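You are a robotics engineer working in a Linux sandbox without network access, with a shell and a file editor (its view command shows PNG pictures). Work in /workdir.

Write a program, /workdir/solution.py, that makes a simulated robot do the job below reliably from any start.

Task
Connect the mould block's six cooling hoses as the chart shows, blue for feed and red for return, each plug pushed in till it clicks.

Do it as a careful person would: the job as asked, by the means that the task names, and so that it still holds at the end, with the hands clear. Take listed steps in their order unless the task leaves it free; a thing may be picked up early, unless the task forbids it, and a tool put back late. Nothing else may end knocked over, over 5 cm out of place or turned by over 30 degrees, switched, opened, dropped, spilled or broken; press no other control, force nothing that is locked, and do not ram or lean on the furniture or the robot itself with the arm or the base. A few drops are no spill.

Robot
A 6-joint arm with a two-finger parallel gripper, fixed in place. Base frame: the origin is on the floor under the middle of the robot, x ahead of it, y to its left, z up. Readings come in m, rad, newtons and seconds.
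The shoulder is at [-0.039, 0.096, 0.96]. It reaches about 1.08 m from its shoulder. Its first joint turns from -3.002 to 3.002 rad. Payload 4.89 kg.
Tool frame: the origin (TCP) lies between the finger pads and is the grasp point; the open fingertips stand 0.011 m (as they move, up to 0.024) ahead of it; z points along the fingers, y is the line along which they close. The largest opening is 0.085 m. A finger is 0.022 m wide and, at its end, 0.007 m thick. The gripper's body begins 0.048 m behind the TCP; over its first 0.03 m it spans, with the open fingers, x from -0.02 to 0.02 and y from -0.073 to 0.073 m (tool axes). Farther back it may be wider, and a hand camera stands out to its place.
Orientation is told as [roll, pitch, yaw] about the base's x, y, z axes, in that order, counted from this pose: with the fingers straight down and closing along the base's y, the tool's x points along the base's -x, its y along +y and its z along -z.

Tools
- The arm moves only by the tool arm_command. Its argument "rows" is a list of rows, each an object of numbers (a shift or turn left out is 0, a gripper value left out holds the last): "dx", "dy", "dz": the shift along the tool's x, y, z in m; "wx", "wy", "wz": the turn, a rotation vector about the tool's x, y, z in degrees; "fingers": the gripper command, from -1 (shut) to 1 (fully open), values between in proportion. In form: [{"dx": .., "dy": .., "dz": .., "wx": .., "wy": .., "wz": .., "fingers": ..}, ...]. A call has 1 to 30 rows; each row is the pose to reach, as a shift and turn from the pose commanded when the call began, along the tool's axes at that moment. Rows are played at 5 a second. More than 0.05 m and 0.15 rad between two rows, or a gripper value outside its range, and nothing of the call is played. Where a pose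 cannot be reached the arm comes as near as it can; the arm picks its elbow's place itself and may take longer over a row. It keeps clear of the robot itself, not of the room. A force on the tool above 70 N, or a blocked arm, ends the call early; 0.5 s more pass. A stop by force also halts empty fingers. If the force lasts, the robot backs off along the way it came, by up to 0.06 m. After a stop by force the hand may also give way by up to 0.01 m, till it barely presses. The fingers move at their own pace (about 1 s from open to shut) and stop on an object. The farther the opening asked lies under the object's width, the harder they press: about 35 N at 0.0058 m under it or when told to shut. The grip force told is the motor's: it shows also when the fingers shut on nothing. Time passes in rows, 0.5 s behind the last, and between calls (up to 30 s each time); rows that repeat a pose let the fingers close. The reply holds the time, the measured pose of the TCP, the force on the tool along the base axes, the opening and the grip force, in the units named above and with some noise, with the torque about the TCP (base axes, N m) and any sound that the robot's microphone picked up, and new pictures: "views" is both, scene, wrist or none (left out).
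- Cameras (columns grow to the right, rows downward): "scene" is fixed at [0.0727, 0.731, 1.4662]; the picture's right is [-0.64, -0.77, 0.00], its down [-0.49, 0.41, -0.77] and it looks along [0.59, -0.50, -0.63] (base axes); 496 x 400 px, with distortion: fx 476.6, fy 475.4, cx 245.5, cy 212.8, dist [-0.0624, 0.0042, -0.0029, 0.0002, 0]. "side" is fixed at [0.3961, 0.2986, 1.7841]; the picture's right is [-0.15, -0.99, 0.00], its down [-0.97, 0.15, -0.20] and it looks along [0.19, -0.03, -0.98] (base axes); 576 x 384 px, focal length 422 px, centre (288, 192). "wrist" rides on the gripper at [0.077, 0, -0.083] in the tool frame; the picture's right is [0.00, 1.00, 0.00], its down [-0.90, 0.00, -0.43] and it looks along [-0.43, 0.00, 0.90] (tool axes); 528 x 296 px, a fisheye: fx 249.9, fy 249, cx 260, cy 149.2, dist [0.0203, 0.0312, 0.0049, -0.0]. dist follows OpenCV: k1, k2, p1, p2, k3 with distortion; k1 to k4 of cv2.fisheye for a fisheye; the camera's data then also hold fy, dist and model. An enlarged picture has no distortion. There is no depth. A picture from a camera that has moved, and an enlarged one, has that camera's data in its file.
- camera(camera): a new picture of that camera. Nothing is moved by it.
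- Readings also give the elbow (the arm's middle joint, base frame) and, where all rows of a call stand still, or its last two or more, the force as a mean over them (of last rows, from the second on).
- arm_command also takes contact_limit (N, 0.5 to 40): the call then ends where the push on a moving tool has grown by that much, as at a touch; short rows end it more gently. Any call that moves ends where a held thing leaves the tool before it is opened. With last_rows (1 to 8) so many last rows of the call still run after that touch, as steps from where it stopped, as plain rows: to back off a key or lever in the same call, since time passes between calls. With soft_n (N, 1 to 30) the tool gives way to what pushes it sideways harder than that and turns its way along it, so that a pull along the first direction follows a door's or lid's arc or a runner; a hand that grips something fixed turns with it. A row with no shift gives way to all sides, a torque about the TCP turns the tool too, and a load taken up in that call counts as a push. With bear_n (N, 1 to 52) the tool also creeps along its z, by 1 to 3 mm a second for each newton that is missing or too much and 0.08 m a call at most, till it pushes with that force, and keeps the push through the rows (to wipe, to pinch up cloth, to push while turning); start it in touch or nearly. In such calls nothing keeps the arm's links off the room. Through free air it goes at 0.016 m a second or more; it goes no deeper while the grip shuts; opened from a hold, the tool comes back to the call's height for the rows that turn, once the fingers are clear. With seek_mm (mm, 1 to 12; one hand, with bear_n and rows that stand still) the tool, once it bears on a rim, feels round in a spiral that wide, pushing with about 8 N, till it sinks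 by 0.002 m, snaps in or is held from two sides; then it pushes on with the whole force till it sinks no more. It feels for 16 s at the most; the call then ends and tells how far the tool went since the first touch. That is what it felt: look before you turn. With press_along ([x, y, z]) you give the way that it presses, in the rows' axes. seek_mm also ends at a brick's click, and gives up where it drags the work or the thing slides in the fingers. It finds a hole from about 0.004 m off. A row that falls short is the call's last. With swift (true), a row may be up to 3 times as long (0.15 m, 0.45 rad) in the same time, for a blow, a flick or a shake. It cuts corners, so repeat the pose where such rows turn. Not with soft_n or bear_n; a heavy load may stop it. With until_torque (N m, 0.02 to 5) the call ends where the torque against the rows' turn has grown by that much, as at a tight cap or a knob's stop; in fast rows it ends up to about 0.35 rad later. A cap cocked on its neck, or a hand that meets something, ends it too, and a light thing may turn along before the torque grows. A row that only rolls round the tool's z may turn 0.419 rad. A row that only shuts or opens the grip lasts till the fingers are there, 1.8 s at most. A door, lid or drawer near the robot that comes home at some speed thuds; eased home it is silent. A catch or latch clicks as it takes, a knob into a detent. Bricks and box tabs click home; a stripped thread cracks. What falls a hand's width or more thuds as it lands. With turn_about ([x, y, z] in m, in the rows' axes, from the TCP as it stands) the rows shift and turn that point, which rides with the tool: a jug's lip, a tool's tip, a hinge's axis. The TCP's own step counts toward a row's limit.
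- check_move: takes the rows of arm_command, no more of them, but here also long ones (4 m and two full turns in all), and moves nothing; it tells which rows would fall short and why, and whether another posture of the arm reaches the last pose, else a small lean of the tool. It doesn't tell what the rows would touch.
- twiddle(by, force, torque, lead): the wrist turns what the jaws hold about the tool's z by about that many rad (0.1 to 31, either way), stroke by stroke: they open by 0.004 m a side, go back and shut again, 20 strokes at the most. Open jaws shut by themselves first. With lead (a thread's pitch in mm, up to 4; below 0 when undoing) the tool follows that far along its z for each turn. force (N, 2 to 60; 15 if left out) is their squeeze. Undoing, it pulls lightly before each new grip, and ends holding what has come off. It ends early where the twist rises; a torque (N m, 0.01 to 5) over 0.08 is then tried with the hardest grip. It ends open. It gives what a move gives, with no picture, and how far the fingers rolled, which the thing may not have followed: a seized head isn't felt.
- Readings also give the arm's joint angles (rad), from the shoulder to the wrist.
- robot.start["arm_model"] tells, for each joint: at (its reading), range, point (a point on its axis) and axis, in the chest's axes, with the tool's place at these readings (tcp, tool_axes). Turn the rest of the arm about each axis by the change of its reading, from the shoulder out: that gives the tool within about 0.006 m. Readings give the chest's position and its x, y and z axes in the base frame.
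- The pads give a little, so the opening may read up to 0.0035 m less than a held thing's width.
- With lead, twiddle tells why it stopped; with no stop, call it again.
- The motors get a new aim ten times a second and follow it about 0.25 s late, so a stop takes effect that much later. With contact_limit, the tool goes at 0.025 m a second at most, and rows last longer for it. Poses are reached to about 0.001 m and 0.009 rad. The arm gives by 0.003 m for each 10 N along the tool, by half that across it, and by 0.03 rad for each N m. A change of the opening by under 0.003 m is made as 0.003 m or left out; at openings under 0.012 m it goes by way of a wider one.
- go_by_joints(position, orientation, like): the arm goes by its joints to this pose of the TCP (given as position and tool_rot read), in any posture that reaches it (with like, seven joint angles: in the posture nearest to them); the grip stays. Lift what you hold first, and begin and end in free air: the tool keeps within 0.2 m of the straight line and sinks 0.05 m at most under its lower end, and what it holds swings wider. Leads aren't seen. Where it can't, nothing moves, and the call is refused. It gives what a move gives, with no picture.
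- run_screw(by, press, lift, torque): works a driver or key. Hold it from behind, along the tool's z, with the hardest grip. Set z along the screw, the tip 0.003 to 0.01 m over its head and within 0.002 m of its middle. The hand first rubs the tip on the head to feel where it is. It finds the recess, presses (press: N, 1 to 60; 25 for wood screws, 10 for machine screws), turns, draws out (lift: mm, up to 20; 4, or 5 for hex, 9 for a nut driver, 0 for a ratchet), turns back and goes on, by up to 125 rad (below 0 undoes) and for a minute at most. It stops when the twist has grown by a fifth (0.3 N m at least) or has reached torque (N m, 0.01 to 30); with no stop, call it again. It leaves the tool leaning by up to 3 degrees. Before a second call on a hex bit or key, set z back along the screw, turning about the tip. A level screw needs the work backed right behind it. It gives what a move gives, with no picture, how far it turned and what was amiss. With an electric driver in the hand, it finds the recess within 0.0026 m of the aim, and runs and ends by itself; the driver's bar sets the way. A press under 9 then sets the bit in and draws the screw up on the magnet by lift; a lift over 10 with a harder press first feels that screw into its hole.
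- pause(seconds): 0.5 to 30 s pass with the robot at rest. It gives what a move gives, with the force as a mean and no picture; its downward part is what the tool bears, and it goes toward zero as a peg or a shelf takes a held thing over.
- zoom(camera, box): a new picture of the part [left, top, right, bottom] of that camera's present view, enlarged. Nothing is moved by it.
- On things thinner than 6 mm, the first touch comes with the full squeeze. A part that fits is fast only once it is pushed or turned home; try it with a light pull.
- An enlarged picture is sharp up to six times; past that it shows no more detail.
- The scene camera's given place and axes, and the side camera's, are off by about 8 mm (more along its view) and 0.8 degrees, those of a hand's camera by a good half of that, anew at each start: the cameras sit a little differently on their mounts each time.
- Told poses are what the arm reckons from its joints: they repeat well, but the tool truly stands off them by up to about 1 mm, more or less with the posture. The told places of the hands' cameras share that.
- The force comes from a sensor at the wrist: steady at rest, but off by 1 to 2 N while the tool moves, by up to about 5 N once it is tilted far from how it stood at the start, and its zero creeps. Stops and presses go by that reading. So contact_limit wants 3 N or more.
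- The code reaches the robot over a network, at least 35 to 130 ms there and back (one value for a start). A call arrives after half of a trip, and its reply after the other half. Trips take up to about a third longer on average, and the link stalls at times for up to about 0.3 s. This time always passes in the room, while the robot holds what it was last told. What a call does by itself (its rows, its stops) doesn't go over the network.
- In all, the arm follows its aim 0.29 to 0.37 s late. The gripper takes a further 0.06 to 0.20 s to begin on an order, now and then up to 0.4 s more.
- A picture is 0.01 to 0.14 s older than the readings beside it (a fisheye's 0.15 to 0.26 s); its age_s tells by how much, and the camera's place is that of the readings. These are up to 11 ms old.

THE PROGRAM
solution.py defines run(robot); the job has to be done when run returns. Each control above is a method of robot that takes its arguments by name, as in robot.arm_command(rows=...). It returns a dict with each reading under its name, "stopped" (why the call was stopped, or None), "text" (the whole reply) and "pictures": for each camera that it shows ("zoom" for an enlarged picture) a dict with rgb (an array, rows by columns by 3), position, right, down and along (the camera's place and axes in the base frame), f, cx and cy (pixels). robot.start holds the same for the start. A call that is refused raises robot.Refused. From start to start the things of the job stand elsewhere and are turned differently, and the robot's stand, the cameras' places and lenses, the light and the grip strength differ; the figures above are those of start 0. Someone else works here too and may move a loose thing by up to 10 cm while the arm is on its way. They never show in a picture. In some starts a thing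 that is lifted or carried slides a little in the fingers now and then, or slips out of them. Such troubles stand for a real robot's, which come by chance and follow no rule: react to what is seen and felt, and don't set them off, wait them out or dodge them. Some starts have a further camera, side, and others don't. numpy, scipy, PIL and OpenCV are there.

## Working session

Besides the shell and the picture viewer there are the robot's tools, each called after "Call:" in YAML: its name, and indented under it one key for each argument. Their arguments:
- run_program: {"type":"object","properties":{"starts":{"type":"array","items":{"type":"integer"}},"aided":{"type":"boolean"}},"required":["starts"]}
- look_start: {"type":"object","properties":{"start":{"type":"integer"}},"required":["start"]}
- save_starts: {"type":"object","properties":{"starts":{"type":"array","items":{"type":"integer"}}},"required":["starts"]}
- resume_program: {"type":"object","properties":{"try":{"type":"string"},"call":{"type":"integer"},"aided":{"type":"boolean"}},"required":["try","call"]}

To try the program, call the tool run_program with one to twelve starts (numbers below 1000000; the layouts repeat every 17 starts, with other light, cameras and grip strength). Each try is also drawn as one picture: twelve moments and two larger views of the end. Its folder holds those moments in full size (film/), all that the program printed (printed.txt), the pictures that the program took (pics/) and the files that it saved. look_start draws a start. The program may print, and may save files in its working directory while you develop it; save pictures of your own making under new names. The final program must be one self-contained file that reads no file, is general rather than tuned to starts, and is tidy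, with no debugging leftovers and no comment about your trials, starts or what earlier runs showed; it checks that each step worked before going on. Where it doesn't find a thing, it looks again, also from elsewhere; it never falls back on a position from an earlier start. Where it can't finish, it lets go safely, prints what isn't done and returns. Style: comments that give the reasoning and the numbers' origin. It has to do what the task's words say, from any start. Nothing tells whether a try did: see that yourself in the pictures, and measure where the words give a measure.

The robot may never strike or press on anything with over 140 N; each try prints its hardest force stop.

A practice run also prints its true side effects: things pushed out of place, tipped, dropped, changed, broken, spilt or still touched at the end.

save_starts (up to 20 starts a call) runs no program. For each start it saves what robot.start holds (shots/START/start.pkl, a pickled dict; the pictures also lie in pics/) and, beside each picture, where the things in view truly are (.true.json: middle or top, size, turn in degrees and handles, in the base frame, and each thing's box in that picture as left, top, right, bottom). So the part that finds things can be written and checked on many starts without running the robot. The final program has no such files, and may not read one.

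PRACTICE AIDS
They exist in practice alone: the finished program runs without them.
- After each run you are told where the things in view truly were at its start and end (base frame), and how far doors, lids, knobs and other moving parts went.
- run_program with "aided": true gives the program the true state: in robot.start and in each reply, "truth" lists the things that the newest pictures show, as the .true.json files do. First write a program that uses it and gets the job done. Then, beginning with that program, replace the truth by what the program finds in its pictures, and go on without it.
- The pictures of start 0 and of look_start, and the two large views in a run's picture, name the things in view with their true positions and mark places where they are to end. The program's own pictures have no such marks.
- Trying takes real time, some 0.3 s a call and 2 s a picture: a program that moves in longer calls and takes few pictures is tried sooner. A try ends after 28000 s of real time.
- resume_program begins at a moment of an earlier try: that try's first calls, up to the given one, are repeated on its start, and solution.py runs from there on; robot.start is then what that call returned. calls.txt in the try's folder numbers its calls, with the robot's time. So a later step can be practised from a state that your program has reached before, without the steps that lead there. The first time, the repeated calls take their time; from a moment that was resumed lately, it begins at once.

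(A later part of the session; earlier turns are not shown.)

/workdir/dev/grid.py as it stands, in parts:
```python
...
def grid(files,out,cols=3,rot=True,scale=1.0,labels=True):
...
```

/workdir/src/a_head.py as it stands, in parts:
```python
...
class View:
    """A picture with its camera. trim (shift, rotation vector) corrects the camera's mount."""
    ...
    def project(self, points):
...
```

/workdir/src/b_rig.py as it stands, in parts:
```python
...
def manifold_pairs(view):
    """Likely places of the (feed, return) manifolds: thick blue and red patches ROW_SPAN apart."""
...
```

View /workdir/view/g.png

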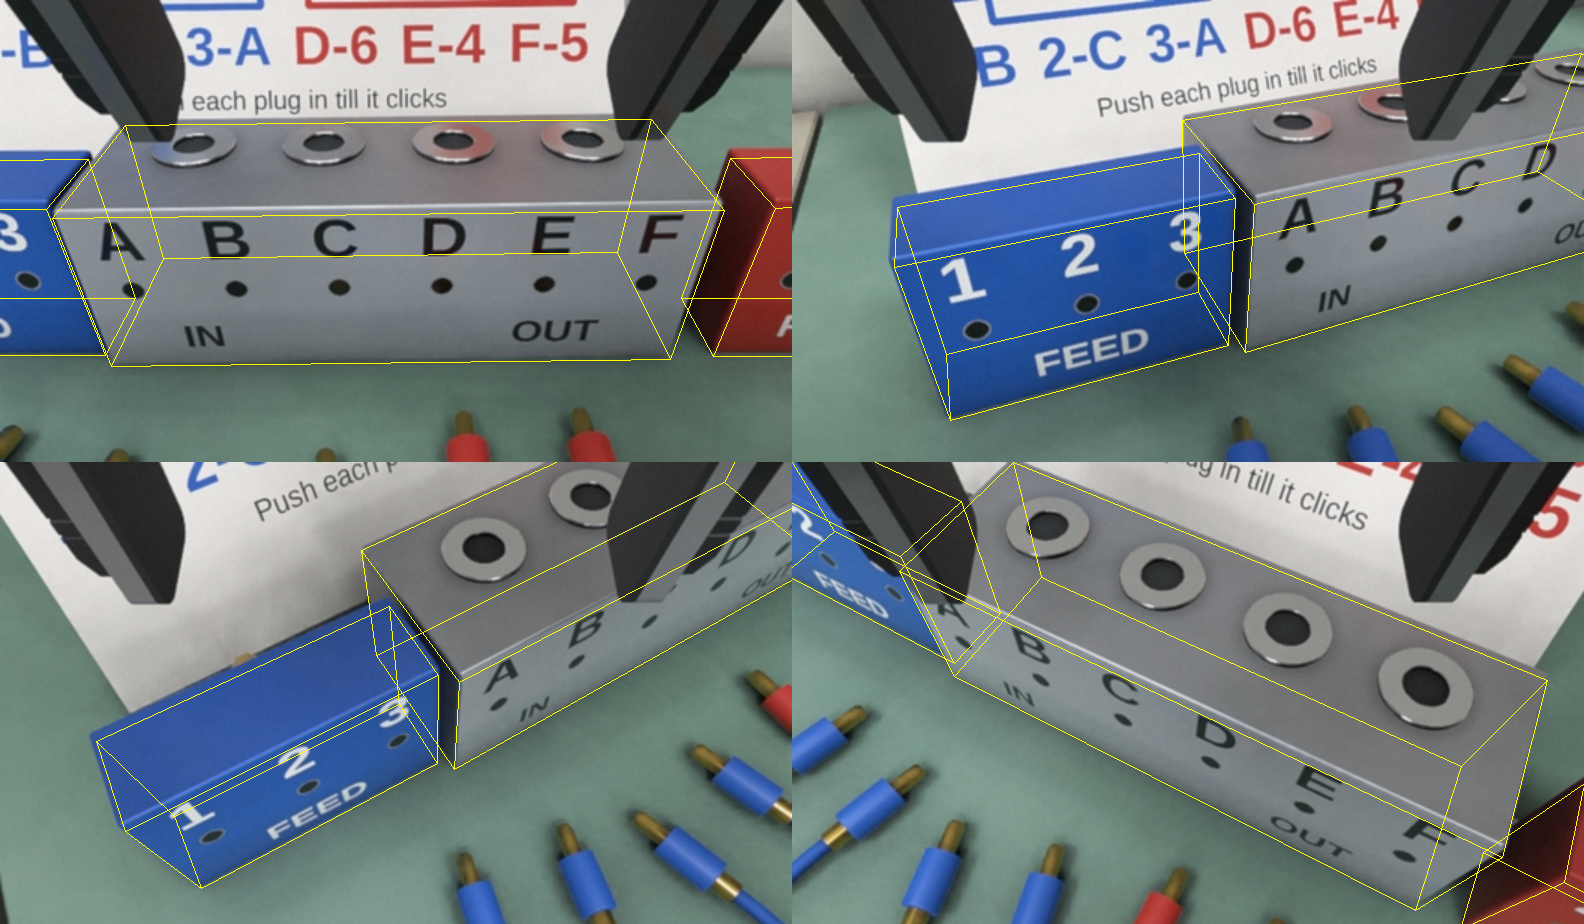

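```bash
cd /workdir; ls; ls dev src runs view 2>/dev/null | head -100; cat src/a_head.py; cat src/b_rig.py
```

```text
dev
pics
runs
shots
solution.py
src
start0
view
dev:
ba0.py
base0.py
e1.py
e2.py
e3.py
e4.py
e5.py
e6.py
e7.py
grid.py
patch.py
t_coarse.py

runs:
002_start0
003_start0
004_start0
005_start0
006_start0
007_start0
008_start0

src:
a_head.py
b_rig.py

view:
g.png
scene_0.png
scene_1.png
side_0.png
side_1.png
wrist_0.png
wrist_1.png
import itertools
import math

import cv2
import numpy as np
from scipy import ndimage
from scipy.optimize import least_squares
from scipy.spatial import cKDTree
from scipy.spatial.transform import Rotation

# Sizes of the parts (m), measured by triangulation with the hand camera.
PITCH = 0.045                    # between neighbouring sockets of one part
SOCKET_HEIGHT = 0.048            # socket axis over the bench
BORE = 0.009                     # the dark mouth of a socket
PART_HEIGHT = 0.086              # block and manifolds alike
PARTS = {                        # sockets from left to right, colour, half width, depth
    "feed": ("123", "blue", 0.066, 0.042),
    "block": ("ABCDEF", "grey", 0.135, 0.085),
    "return": ("456", "red", 0.066, 0.042),
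}
ROW_SPAN = 0.43                  # from the middle of one manifold to that of the other
BENCH_GUESS = 0.74               # an ordinary bench; only the first looks are aimed by it

# A plug, along its axis from the middle of its coloured sleeve (+ toward the brass nose).
SLEEVE_R, SLEEVE_HALF = 0.0085, 0.013
NOSE_R, NOSE_TIP = 0.004, 0.029
FERRULE_R, FERRULE_END = 0.0053, -0.023
HOSE_R, HOSE_LENGTH = 0.004, 0.32

UP = np.array([0.0, 0.0, 1.0])


class Failed(Exception):
    """The job can't be carried on."""


def unit(v):
    v = np.asarray(v, float)
    return v / (np.linalg.norm(v, axis=-1, keepdims=True) + 1e-12)


def level(heading):
    return np.array([math.cos(heading), math.sin(heading), 0.0])


def left_of(direction):
    return unit(np.cross(UP, direction))


def heading_of(direction):
    return math.atan2(direction[1], direction[0])


def wrap(angle):
    return (angle + math.pi) % (2 * math.pi) - math.pi


def disc(radius):
    size = 2 * max(1, int(round(radius))) + 1
    return cv2.getStructuringElement(cv2.MORPH_ELLIPSE, (size, size))


def sample(image, uv, outside=0.0):
    """Bilinear look-up of an image at an array of (column, row) points."""
    uv = np.asarray(uv)
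    return ndimage.map_coordinates(image, [uv[..., 1], uv[..., 0]], order=1, cval=outside)


# ---------------------------------------------------------------- pictures

class View:
    """A picture with its camera. trim (shift, rotation vector) corrects the camera's mount."""

    def __init__(self, picture, trim=np.zeros(6)):
        self.picture = picture
        self.rgb = np.asarray(picture["rgb"])
        u, _, vt = np.linalg.svd(np.array([picture[k] for k in ("right", "down", "along")], float))
        self.axes = Rotation.from_rotvec(trim[3:]).as_matrix() @ u @ vt
        self.origin = np.asarray(picture["position"], float) - trim[:3] @ self.axes
        self.f = float(picture["f"])
        self.focal = np.array([self.f, picture.get("fy", self.f)], float)
        self.centre = np.array([picture["cx"], picture["cy"]], float)
        self.model = picture.get("model") if picture.get("dist") is not None else None
        self.size = np.array(self.rgb.shape[1::-1])
        self._tints = {}

    def project(self, points):
        q = (np.asarray(points) - self.origin) @ self.axes.T
        xy = q[..., :2] / np.maximum(q[..., 2:], 1e-4)
        if self.model:
            k = self.picture["dist"]
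            r = np.linalg.norm(xy, axis=-1, keepdims=True) + 1e-9
            if self.model == "fisheye":
                t = np.arctan(r)
                xy = xy / r * t * (1 + k[0] * t**2 + k[1] * t**4 + k[2] * t**6 + k[3] * t**8)
            else:                            # the tangential terms are under a pixel
                xy = xy * (1 + k[0] * r**2 + k[1] * r**4 + k[4] * r**6)
        return xy * self.focal + self.centre

    def rays(self, uv):
        uv = np.asarray(uv, float)
        if self.model:
            lens = np.array([[self.focal[0], 0, self.centre[0]], [0, self.focal[1], self.centre[1]], [0, 0, 1]])
            undo = cv2.fisheye.undistortPoints if self.model == "fisheye" else cv2.undistortPoints
            xy = undo(uv.reshape(-1, 1, 2), lens, np.asarray(self.picture["dist"], float)).reshape(uv.shape)
        else:
            xy = (uv - self.centre) / self.focal
        return unit(np.concatenate([xy, np.ones_like(xy[..., :1])], -1) @ self.axes)

    def on_plane(self, uv, point, normal=UP):
        d = self.rays(uv)
        return self.origin + d * ((point - self.origin) @ normal / (d @ normal))[..., None]

    def on_level(self, uv, z):
        return self.on_plane(uv, z * UP)

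    def pixels_per_metre(self, points):
        return self.f / ((np.asarray(points) - self.origin) @ self.axes[2])

    def shows(self, uv, margin=0):
        return np.all((uv >= margin) & (uv <= self.size - 1 - margin), axis=-1)

    def tint(self, colour):
        """How much each pixel has of a colour, 0 to 1, from ratios so that shade doesn't count."""
        if colour not in self._tints:
            rgb = cv2.GaussianBlur(self.rgb.astype(np.float32), (0, 0), 0.7)
            r, g, b = np.moveaxis(rgb / (rgb.sum(2, keepdims=True) + 24), 2, 0)
            if colour == "blue":             # hose 0.25, bench -0.05, black fingers 0
                t = (b - g - 0.02) / 0.18
            elif colour == "red":            # hose 0.45, bench -0.1; brass has much more green than blue
                t = (r - g - 1.2 * np.maximum(g - b - 0.04, 0) - 0.02) / 0.32
            else:                            # brass: red and green both well over blue
                t = (np.minimum(g - b, 0.7 * (r - b)) - 0.03) / 0.10
            self._tints[colour] = np.clip(t, 0, 1).astype(np.float32)
        return self._tints[colour]


# ---------------------------------------------------------------- block, manifolds and sockets

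def manifold_pairs(view):
    """Likely places of the (feed, return) manifolds: thick blue and red patches ROW_SPAN apart."""
    z = BENCH_GUESS + 0.7 * PART_HEIGHT
    found = {}
    for colour in ("blue", "red"):
        mask = cv2.morphologyEx((view.tint(colour) > 0.6).astype(np.uint8), cv2.MORPH_CLOSE, disc(2))
        count, labels, stats, _ = cv2.connectedComponentsWithStats(cv2.morphologyEx(mask, cv2.MORPH_OPEN, disc(6)))
        found[colour] = []
        for i in range(1, count):
            uv = np.argwhere(labels == i)[:, ::-1].mean(0)
            if view.rays(uv)[2] < -0.1:
                place = view.on_level(uv, z)
                area = stats[i, cv2.CC_STAT_AREA] / view.pixels_per_metre(place) ** 2
                if 0.003 < area < 0.025 and np.linalg.norm(place[:2]) < 1.25:
                    found[colour].append(place)
    pairs = []
    for feed, back in itertools.product(found["blue"], found["red"]):
        ahead = left_of(back - feed)         # the feed is on the left, seen from the front
        miss = abs(np.linalg.norm(back - feed) - ROW_SPAN)
        distance = ahead @ (feed + back) / 2
        if miss < 0.07 and ahead[0] > 0.7:   # the chart has such patches too, but stands behind
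            pairs.append((miss + 0.5 * distance, feed, back))
    return [pair[1:] for pair in sorted(pairs, key=lambda pair: pair[0])]
```

```bash
cd /workdir; cat dev/base0.py; cat dev/ba0.py; cat dev/grid.py; cat dev/t_coarse.py
```

```text
import math, pickle, time
import numpy as np, cv2
from scipy.spatial.transform import Rotation as Rot

DOWN = np.diag([-1.0, 1.0, -1.0])
def rot_of(rpy): return Rot.from_euler('xyz', rpy).as_matrix() @ DOWN
def hand(yaw=0.0, pitch=0.0):
    # pitch>0 : fingers lean forward
    return Rot.from_euler('z', yaw).as_matrix() @ Rot.from_euler('y', -pitch).as_matrix() @ DOWN

class Arm:
    def __init__(s, robot):
        s.r = robot; s.last = robot.start
        s.p = np.array(s.last['position'], float); s.R = rot_of(s.last['tool_rot']); s.log=[]
    def rows(s, p, R, step=0.04, turn=0.12, n=1):
        d = s.R.T @ (np.array(p) - s.p); w = Rot.from_matrix(s.R.T @ R).as_rotvec()
        n = max(n, math.ceil(np.linalg.norm(d)/step), math.ceil(np.linalg.norm(w)/turn))
        out=[]
        for i in range(1,n+1):
            a=d*i/n; b=np.degrees(w)*i/n
            out.append(dict(dx=a[0],dy=a[1],dz=a[2],wx=b[0],wy=b[1],wz=b[2]))
        return out
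    def go(s, p, R=None, fingers=None, step=0.04, hold=0, **kw):
        R = s.R if R is None else R
        rows = s.rows(p,R,step)
        rows += [dict(rows[-1]) for _ in range(hold)]
        rows=[{k:float(v) for k,v in r.items()} for r in rows]
        if fingers is not None:
            for r in rows: r['fingers']=fingers
        o = s.r.arm_command(rows=rows, **kw); s.last=o
        if o['stopped'] or 'bear_n' in kw or 'soft_n' in kw:
            s.p=np.array(o['position']); s.R=rot_of(o['tool_rot'])
        else: s.p=np.array(p,float); s.R=R
        print('GO',np.round(p,4),'|',' | '.join(l for l in o['text'].split('\n') if not l.startswith(('joint','elbow','chest'))))
        return o
    def pic(s,name,cam='wrist',box=None):
        o = s.r.camera(camera=cam) if box is None else s.r.zoom(camera=cam, box=box)
        k = list(o['pictures'])[0]; P=o['pictures'][k]
        pickle.dump(dict(P=P,o={a:b for a,b in o.items() if a!='pictures'},last={a:b for a,b in s.last.items() if a!='pictures'}),open(name+'.pkl','wb'))
        cv2.imwrite(name+'.png',P['rgb'][:,:,::-1])
        
        return P
import pickle,cv2,numpy as np,sys
sys.path.insert(0,'dev')
from base0 import *
from scipy.optimize import least_squares
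R0='runs/003_start0/'
def blobs(P):
    g=P['rgb'].max(2).astype(np.float32)
    bg=cv2.morphologyEx(g,cv2.MORPH_CLOSE,cv2.getStructuringElement(cv2.MORPH_ELLIPSE,(int(P['f']*0.07)|1,)*2))
    bg=cv2.medianBlur(P['rgb'].max(2),int(P['f']*0.1)|1).astype(np.float32)
    m=(g<0.62*bg).astype(np.uint8)
    n,lab,st,c=cv2.connectedComponentsWithStats(m)
    out=[]
    for i in range(1,n):
        if st[i,4]<25 or st[i,4]>6000: continue
        ys,xs=np.nonzero(lab==i); C=np.cov(np.vstack([xs,ys])); ev=np.linalg.eigvalsh(C)
        fill=st[i,4]/(4*np.pi*np.sqrt(ev[0]*ev[1]))
        if fill>0.97 and ev[0]/ev[1]>0.15: out.append((xs.mean(),ys.mean(),4*np.sqrt(ev[1]),4*np.sqrt(ev[0])))
    return np.array(out)
def M(P): return np.array([P['right'],P['down'],P['along']])
def proj(P,X,c=None):
    q=(X-P['position'])@M(P).T
    if c is not None: q=Rot.from_rotvec(c[3:6]).apply(q)+c[:3]
    return q[:,:2]/q[:,2:]*P['f']+[P['cx'],P['cy']]
names=['v%d'%i for i in range(7)]+['hole','hole2']
Ps=[pickle.load(open(R0+n+'.pkl','rb'))['P'] for n in names]
B=[blobs(P) for P in Ps]
def hit(P,uv,z):
    d=np.array([(uv[0]-P['cx'])/P['f'],(uv[1]-P['cy'])/P['f'],1])@M(P); return P['position']+d*(z-P['position'][2])/d[2]
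for P,b in zip(Ps,B): print(np.round([hit(P,x,0.79)[:2] for x in b],3).tolist())
pts=np.array([hit(P,x,0.79) for P,b in zip(Ps,B) for x in b]); 
pickle.dump((Ps,B),open('/tmp/b.pkl','wb'))
# cluster
X=[]
for p in pts:
    if p[0]<0.73 or p[0]>0.80: continue
    if not any(np.linalg.norm(p-q)<0.02 for q in X): X.append(p)
X=np.array(sorted(X,key=lambda p:-p[1])); print(X)
obs=[]
for k,(P,b) in enumerate(zip(Ps,B)):
    for x in b:
        p=hit(P,x,0.79); d=np.linalg.norm(X-p,axis=1)
        if d.min()<0.018: obs.append((k,d.argmin(),x[:2],x[2]))
def res(v):
    c=v[:6]; Y=v[6:].reshape(-1,3)
    return np.concatenate([(proj(Ps[k],Y[j:j+1],c)[0]-uv)*411/Ps[k]['f'] for k,j,uv,_ in obs]+[c[:3]/0.004*0.3,c[3:]/0.008*0.3])
r=least_squares(res,np.r_[np.zeros(6),X.ravel()],loss='soft_l1',x_scale=0.001)
np.set_printoptions(precision=4,suppress=True)
print(r.x[:6]); Y=r.x[6:].reshape(-1,3); print(Y); print(np.linalg.norm(np.diff(Y,axis=0),axis=1))
e=res(r.x)[:-6].reshape(-1,2)
for (k,j,uv,D),ee in zip(obs,e): print(k,j,ee, D/Ps[k]['f']*((Y[j]-Ps[k]['position'])@Ps[k]['along']))
print(np.sqrt(np.diag(np.linalg.inv(r.jac.T@r.jac)))[:12]*0.3)
import sys,cv2,numpy as np
def grid(files,out,cols=3,rot=True,scale=1.0,labels=True):
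    ims=[]
    for f in files:
        im=cv2.imread(f) if isinstance(f,str) else f
        if rot and not (isinstance(f,str) and ('scene' in f or 'side' in f)): im=im[::-1,::-1].copy()
        if scale!=1: im=cv2.resize(im,None,fx=scale,fy=scale,interpolation=cv2.INTER_AREA if scale<1 else cv2.INTER_CUBIC)
        if labels and isinstance(f,str): cv2.putText(im,f.split('/')[-1][:-4],(3,14),0,0.5,(0,255,255),1)
        ims.append(im)
    rows=[]
    W=max(i.shape[1] for i in ims)
    for r in range(0,len(ims),cols):
        rr=ims[r:r+cols]; H=max(i.shape[0] for i in rr)
        row=np.zeros((H,W*cols,3),np.uint8)
        for k,i in enumerate(rr): row[:i.shape[0],k*W:k*W+i.shape[1]]=i
        rows.append(row)
    cv2.imwrite(out,np.vstack(rows))
if __name__=='__main__':
    grid(sys.argv[4:],sys.argv[1],int(sys.argv[2]),scale=float(sys.argv[3]))
exec(open('src/a_head.py').read()+open('src/b_rig.py').read())
import pickle
np.set_printoptions(precision=3,suppress=True)
for s in range(17):
    d=pickle.load(open(f'shots/{s}/start.pkl','rb'))
    out=[]
    for c in ['scene','side','wrist']:
        v=View(d['pictures'][c]); P=manifold_pairs(v)
        out.append(f"{c}:{len(P)} "+(f"{P[0][0][:2]}{P[0][1][:2]} {np.linalg.norm(P[0][0]-P[0][1]):.3f}" if P else ''))
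    print(s,' | '.join(out))
# part sizes, start 0
trim=np.array([0.0004,-0.0025,0.0035,0.0015,-0.0045,-0.0034])
ims=[]
for n in ['v0','v2','v3','v4','v5']:
    v=View(pickle.load(open(f'runs/003_start0/{n}.pkl','rb'))['P'],trim); im=cv2.resize(v.rgb[:,:,::-1],None,fx=1.5,fy=1.5)
    for name,(a,b) in dict(feed=([0.7561,0.5145],[0.756,0.4245]),block=([0.7493,0.375],[0.7529,0.1505]),**{'return':([0.7551,0.0852],[0.755,-0.0043])}).items():
        a=np.r_[a,0.74];b=np.r_[b,0.74]; l=unit(a-b); n_=np.cross(l,UP); c=(a+b)/2; _,_,hw,dp=PARTS[name]
        C=np.array([c+l*hw*i+n_*dp*j+UP*PART_HEIGHT*k for i in(-1,1) for j in (0,1) for k in (0,1)])
        uv=(v.project(C)+0.5)*1.5-0.5
        for i,j in itertools.combinations(range(8),2):
            if bin(i^j).count('1')==1: cv2.line(im,tuple(np.int32(uv[i])),tuple(np.int32(uv[j])),(0,255,255),1)
    ims.append(im[330:])
import sys; sys.path.insert(0,'dev'); from grid import grid
grid(ims[:4],'view/g.png',2)
```

View /workdir/start0/pics/000_scene.png

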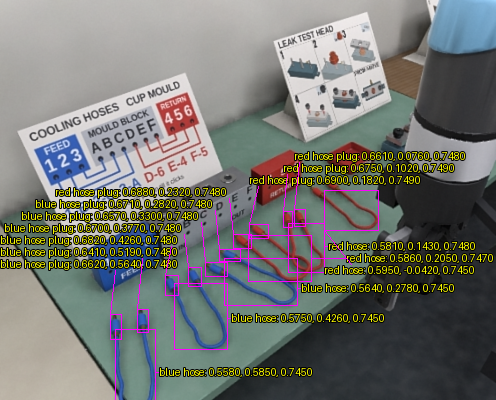

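```bash
cd /workdir; ls shots/0/pics shots/1/pics; ls runs/00*; python3 - <<'E'
import pickle,cv2,numpy as np,sys
sys.path.insert(0,'dev')
from grid import grid
exec(open('src/a_head.py').read()+open('src/b_rig.py').read())
ims=[]
for s in range(17):
    d=pickle.load(open(f'shots/{s}/start.pkl','rb'))
    print(s,list(d['pictures']))
    v=View(d['pictures']['side'])
    P=manifold_pairs(View(d['pictures']['scene']))[0]
    c=(P[0]+P[1])/2
    xs=np.arange(0.08,-0.37,-0.00125); ys=np.arange(0.42,-0.42,-0.00125)
    X=np.stack(np.broadcast_arrays(c[0]+xs[:,None],c[1]+ys[None,:],0.745),-1)
    uv=v.project(X).astype(np.float32)
    im=cv2.remap(v.rgb[:,:,::-1],uv[...,0],uv[...,1],cv2.INTER_CUBIC)
    cv2.putText(im,str(s),(3,20),0,0.7,(0,255,255),2)
    ims.append(im)
grid(ims[:9],'view/g.png',3,rot=False)
grid(ims[9:],'view/g2.png',3,rot=False)
E
```

```text
shots/0/pics:
000_scene.json
000_scene.png
000_scene.true.json
000_side.json
000_side.png
000_side.true.json
000_wrist.json
000_wrist.png
000_wrist.true.json

shots/1/pics:
000_scene.json
000_scene.png
000_scene.true.json
000_side.json
000_side.png
000_side.true.json
000_wrist.json
000_wrist.png
000_wrist.true.json
runs/002_start0:
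calls.txt
film
film.png
front.pkl
front.png
front_z.pkl
front_z.png
over.pkl
over.png
over_z.pkl
over_z.png
pics
plug.pkl
plug.png
plug_z.pkl
plug_z.png
printed.txt
scene_z.pkl
scene_z.png
scene_z2.pkl
scene_z2.png
solution.py

runs/003_start0:
calls.txt
film
film.png
fing.pkl
fing.png
fing_z.pkl
fing_z.png
full_z.pkl
full_z.png
hole.pkl
hole.png
hole2.pkl
hole2.png
mid_z.pkl
mid_z.png
pics
printed.txt
side_z.pkl
side_z.png
solution.py
v0.pkl
v0.png
v1.pkl
v1.png
v2.pkl
v2.png
v3.pkl
v3.png
v4.pkl
v4.png
v5.pkl
v5.png
v6.pkl
v6.png

runs/004_start0:
after.pkl
after.png
calls.txt
film
film.png
grip.pkl
grip.png
in.pkl
in.png
in3.pkl
in3.png
in8.pkl
in8.png
lift.pkl
lift.png
near.pkl
near.png
pics
pre.pkl
pre.png
printed.txt
scene_after.pkl
scene_after.png
scene_lift.pkl
scene_lift.png
solution.py

runs/005_start0:
calls.txt
film
film.png
in.pkl
in.png
out.pkl
out.png
pics
printed.txt
solution.py

runs/006_start0:
calls.txt
film
film.png
printed.txt
solution.py

runs/007_start0:
calls.txt
film
film.png
loose.pkl
loose.png
pics
printed.txt
scene_0.pkl
scene_0.png
scene_1.pkl
scene_1.png
scene_2.pkl
scene_2.png
scene_3.pkl
scene_3.png
scene_4.pkl
scene_4.png
scene_5.pkl
scene_5.png
scene_6.pkl
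scene_6.png
shoulder.pkl
shoulder.png
shoulder2.pkl
shoulder2.png
solution.py

runs/008_start0:
calls.txt
ferrule.pkl
ferrule.png
film
film.png
pics
printed.txt
scene_flank.pkl
scene_flank.png
scene_front.pkl
scene_front.png
solution.py
0 ['scene', 'wrist', 'side']
1 ['scene', 'wrist', 'side']
2 ['scene', 'wrist', 'side']
3 ['scene', 'wrist', 'side']
4 ['scene', 'wrist', 'side']
5 ['scene', 'wrist', 'side']
6 ['scene', 'wrist', 'side']
7 ['scene', 'wrist', 'side']
8 ['scene', 'wrist', 'side']
9 ['scene', 'wrist', 'side']
10 ['scene', 'wrist', 'side']
11 ['scene', 'wrist', 'side']
12 ['scene', 'wrist', 'side']
13 ['scene', 'wrist', 'side']
14 ['scene', 'wrist', 'side']
15 ['scene', 'wrist', 'side']
16 ['scene', 'wrist', 'side']
```

View /workdir/view/g.png

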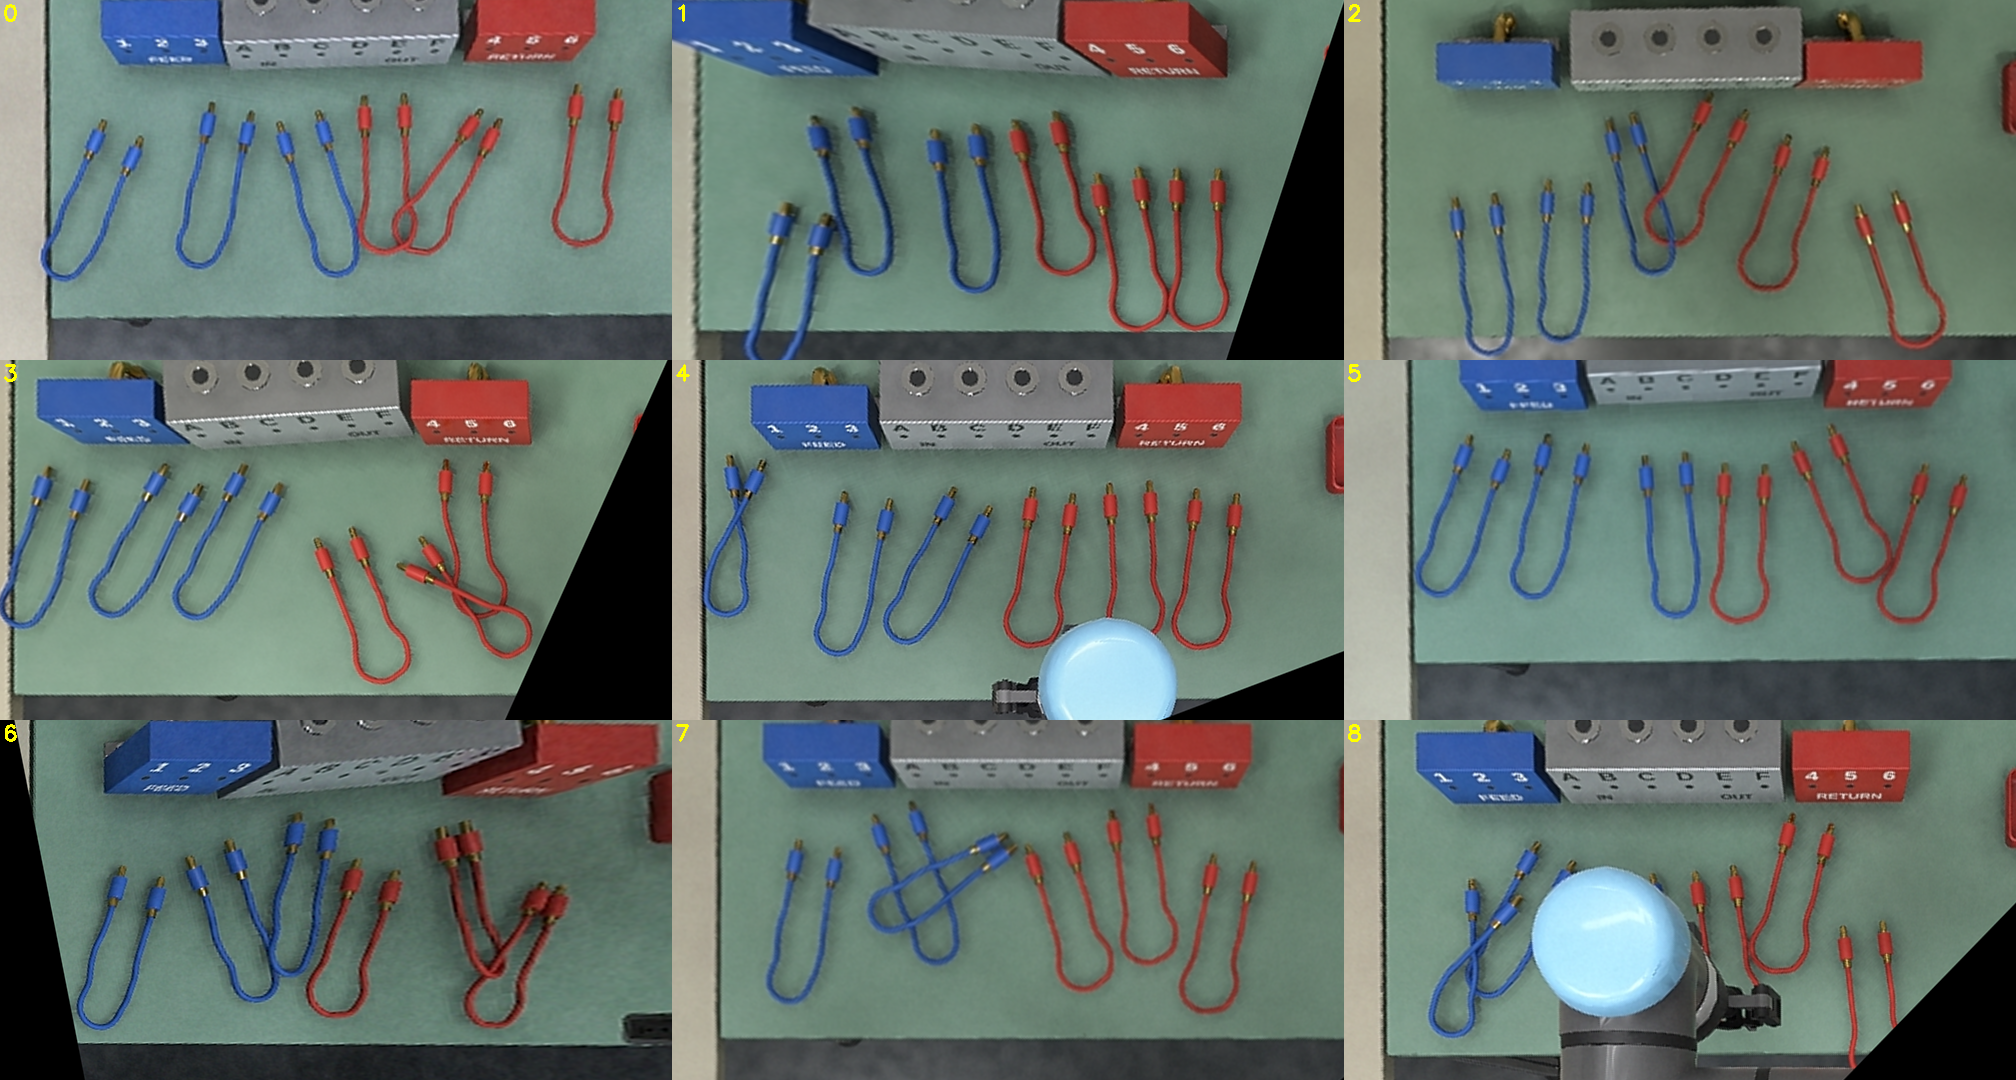

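View /workdir/view/g2.png

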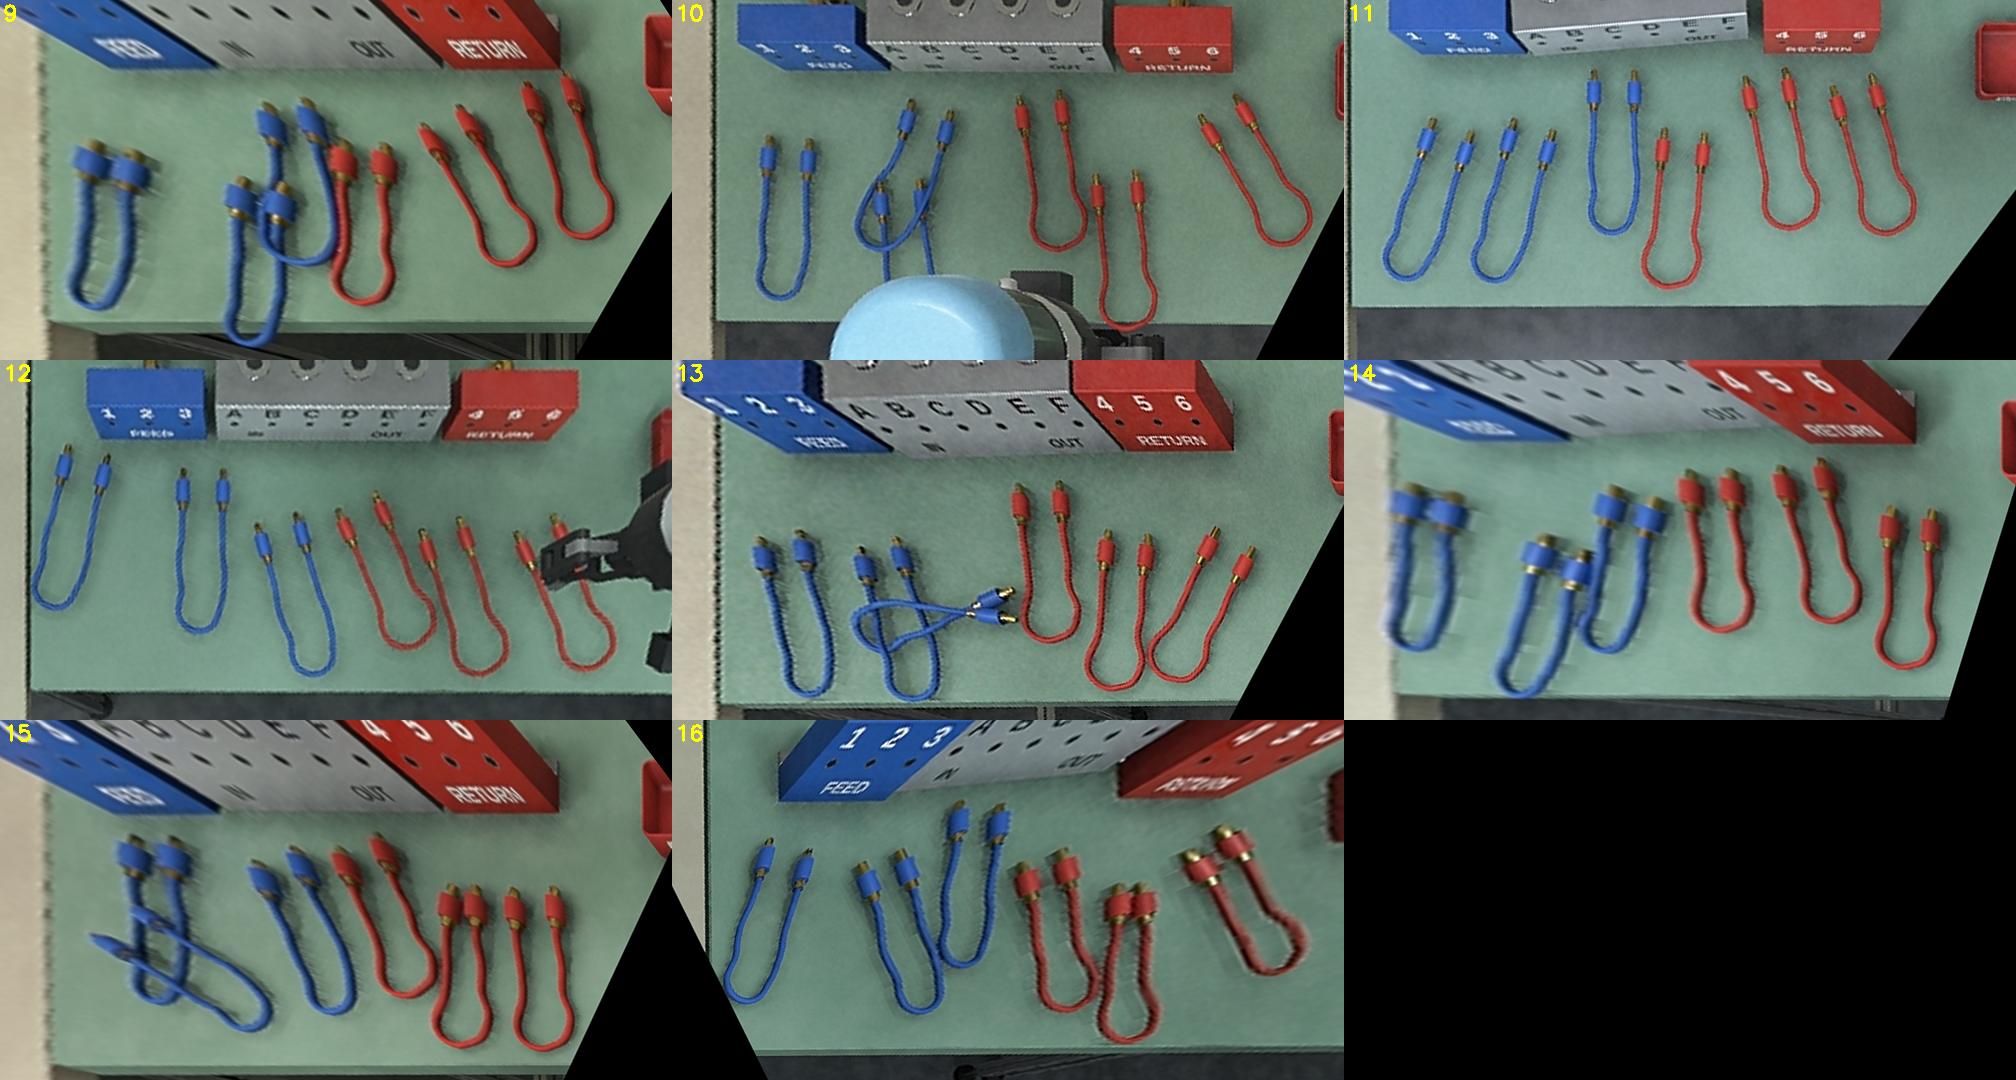

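```bash
cd /workdir; python3 dev/grid.py view/g.png 3 1.0 runs/002_start0/plug_z.png runs/004_start0/pre.png runs/004_start0/grip.png runs/004_start0/lift.png runs/004_start0/near.png runs/008_start0/ferrule.png runs/002_start0/over_z.png runs/004_start0/in.png runs/004_start0/after.png; cat shots/0/pics/000_side.true.json | head -c 1500
```

```text
{"time_s": 0.0, "things": [{"name": "blue hose", "centre": [0.558, 0.585, 0.745], "corners": [[0.491, 0.602, 0.743], [0.619, 0.529, 0.748], [0.64, 0.575, 0.748], [0.508, 0.631, 0.744]], "top_z": 0.749, "box": [144, 197, 183, 260]}, {"name": "blue hose plug", "centre": [0.662, 0.564, 0.748], "size": [0.017, 0.017, 0.052], "yaw": 65.0, "tilt": 90, "foot_top_z": [0.74, 0.757], "box": [161, 177, 171, 198]}, {"name": "blue hose plug", "centre": [0.641, 0.519, 0.748], "size": [0.017, 0.017, 0.052], "yaw": 65.0, "tilt": 90, "foot_top_z": [0.74, 0.757], "box": [180, 182, 190, 203]}, {"name": "blue hose", "centre": [0.575, 0.426, 0.745], "corners": [[0.507, 0.428, 0.743], [0.647, 0.383, 0.748], [0.658, 0.431, 0.748], [0.517, 0.46, 0.744]], "top_z": 0.749, "box": [212, 181, 241, 243]}, {"name": "blue hose plug", "centre": [0.682, 0.426, 0.748], "size": [0.017, 0.017, 0.052], "yaw": 77.0, "tilt": 90, "foot_top_z": [0.74, 0.757], "box": [217, 161, 224, 181]}, {"name": "blue hose plug", "centre": [0.67, 0.377, 0.748], "size": [0.017, 0.017, 0.052], "yaw": 77.0, "tilt": 90, "foot_top_z": [0.74, 0.757], "box": [236, 162, 244, 183]}, {"name": "blue hose", "centre": [0.564, 0.278, 0.745], "corners": [[0.497, 0.281, 0.744], [0.503, 0.247, 0.743], [0.648, 0.276, 0.748], [0.634, 0.324, 0.748]], "top_z": 0.749, "box": [262, 175, 305, 237]}, {"name": "blue hose plug", "centre": [0.657, 0.33, 0.748], "size": [0.017, 0.017, 0.052], "yaw": 106.0, "tilt":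 90, "foot_top_z": [0.74, 0.757], "box": [254, 
```

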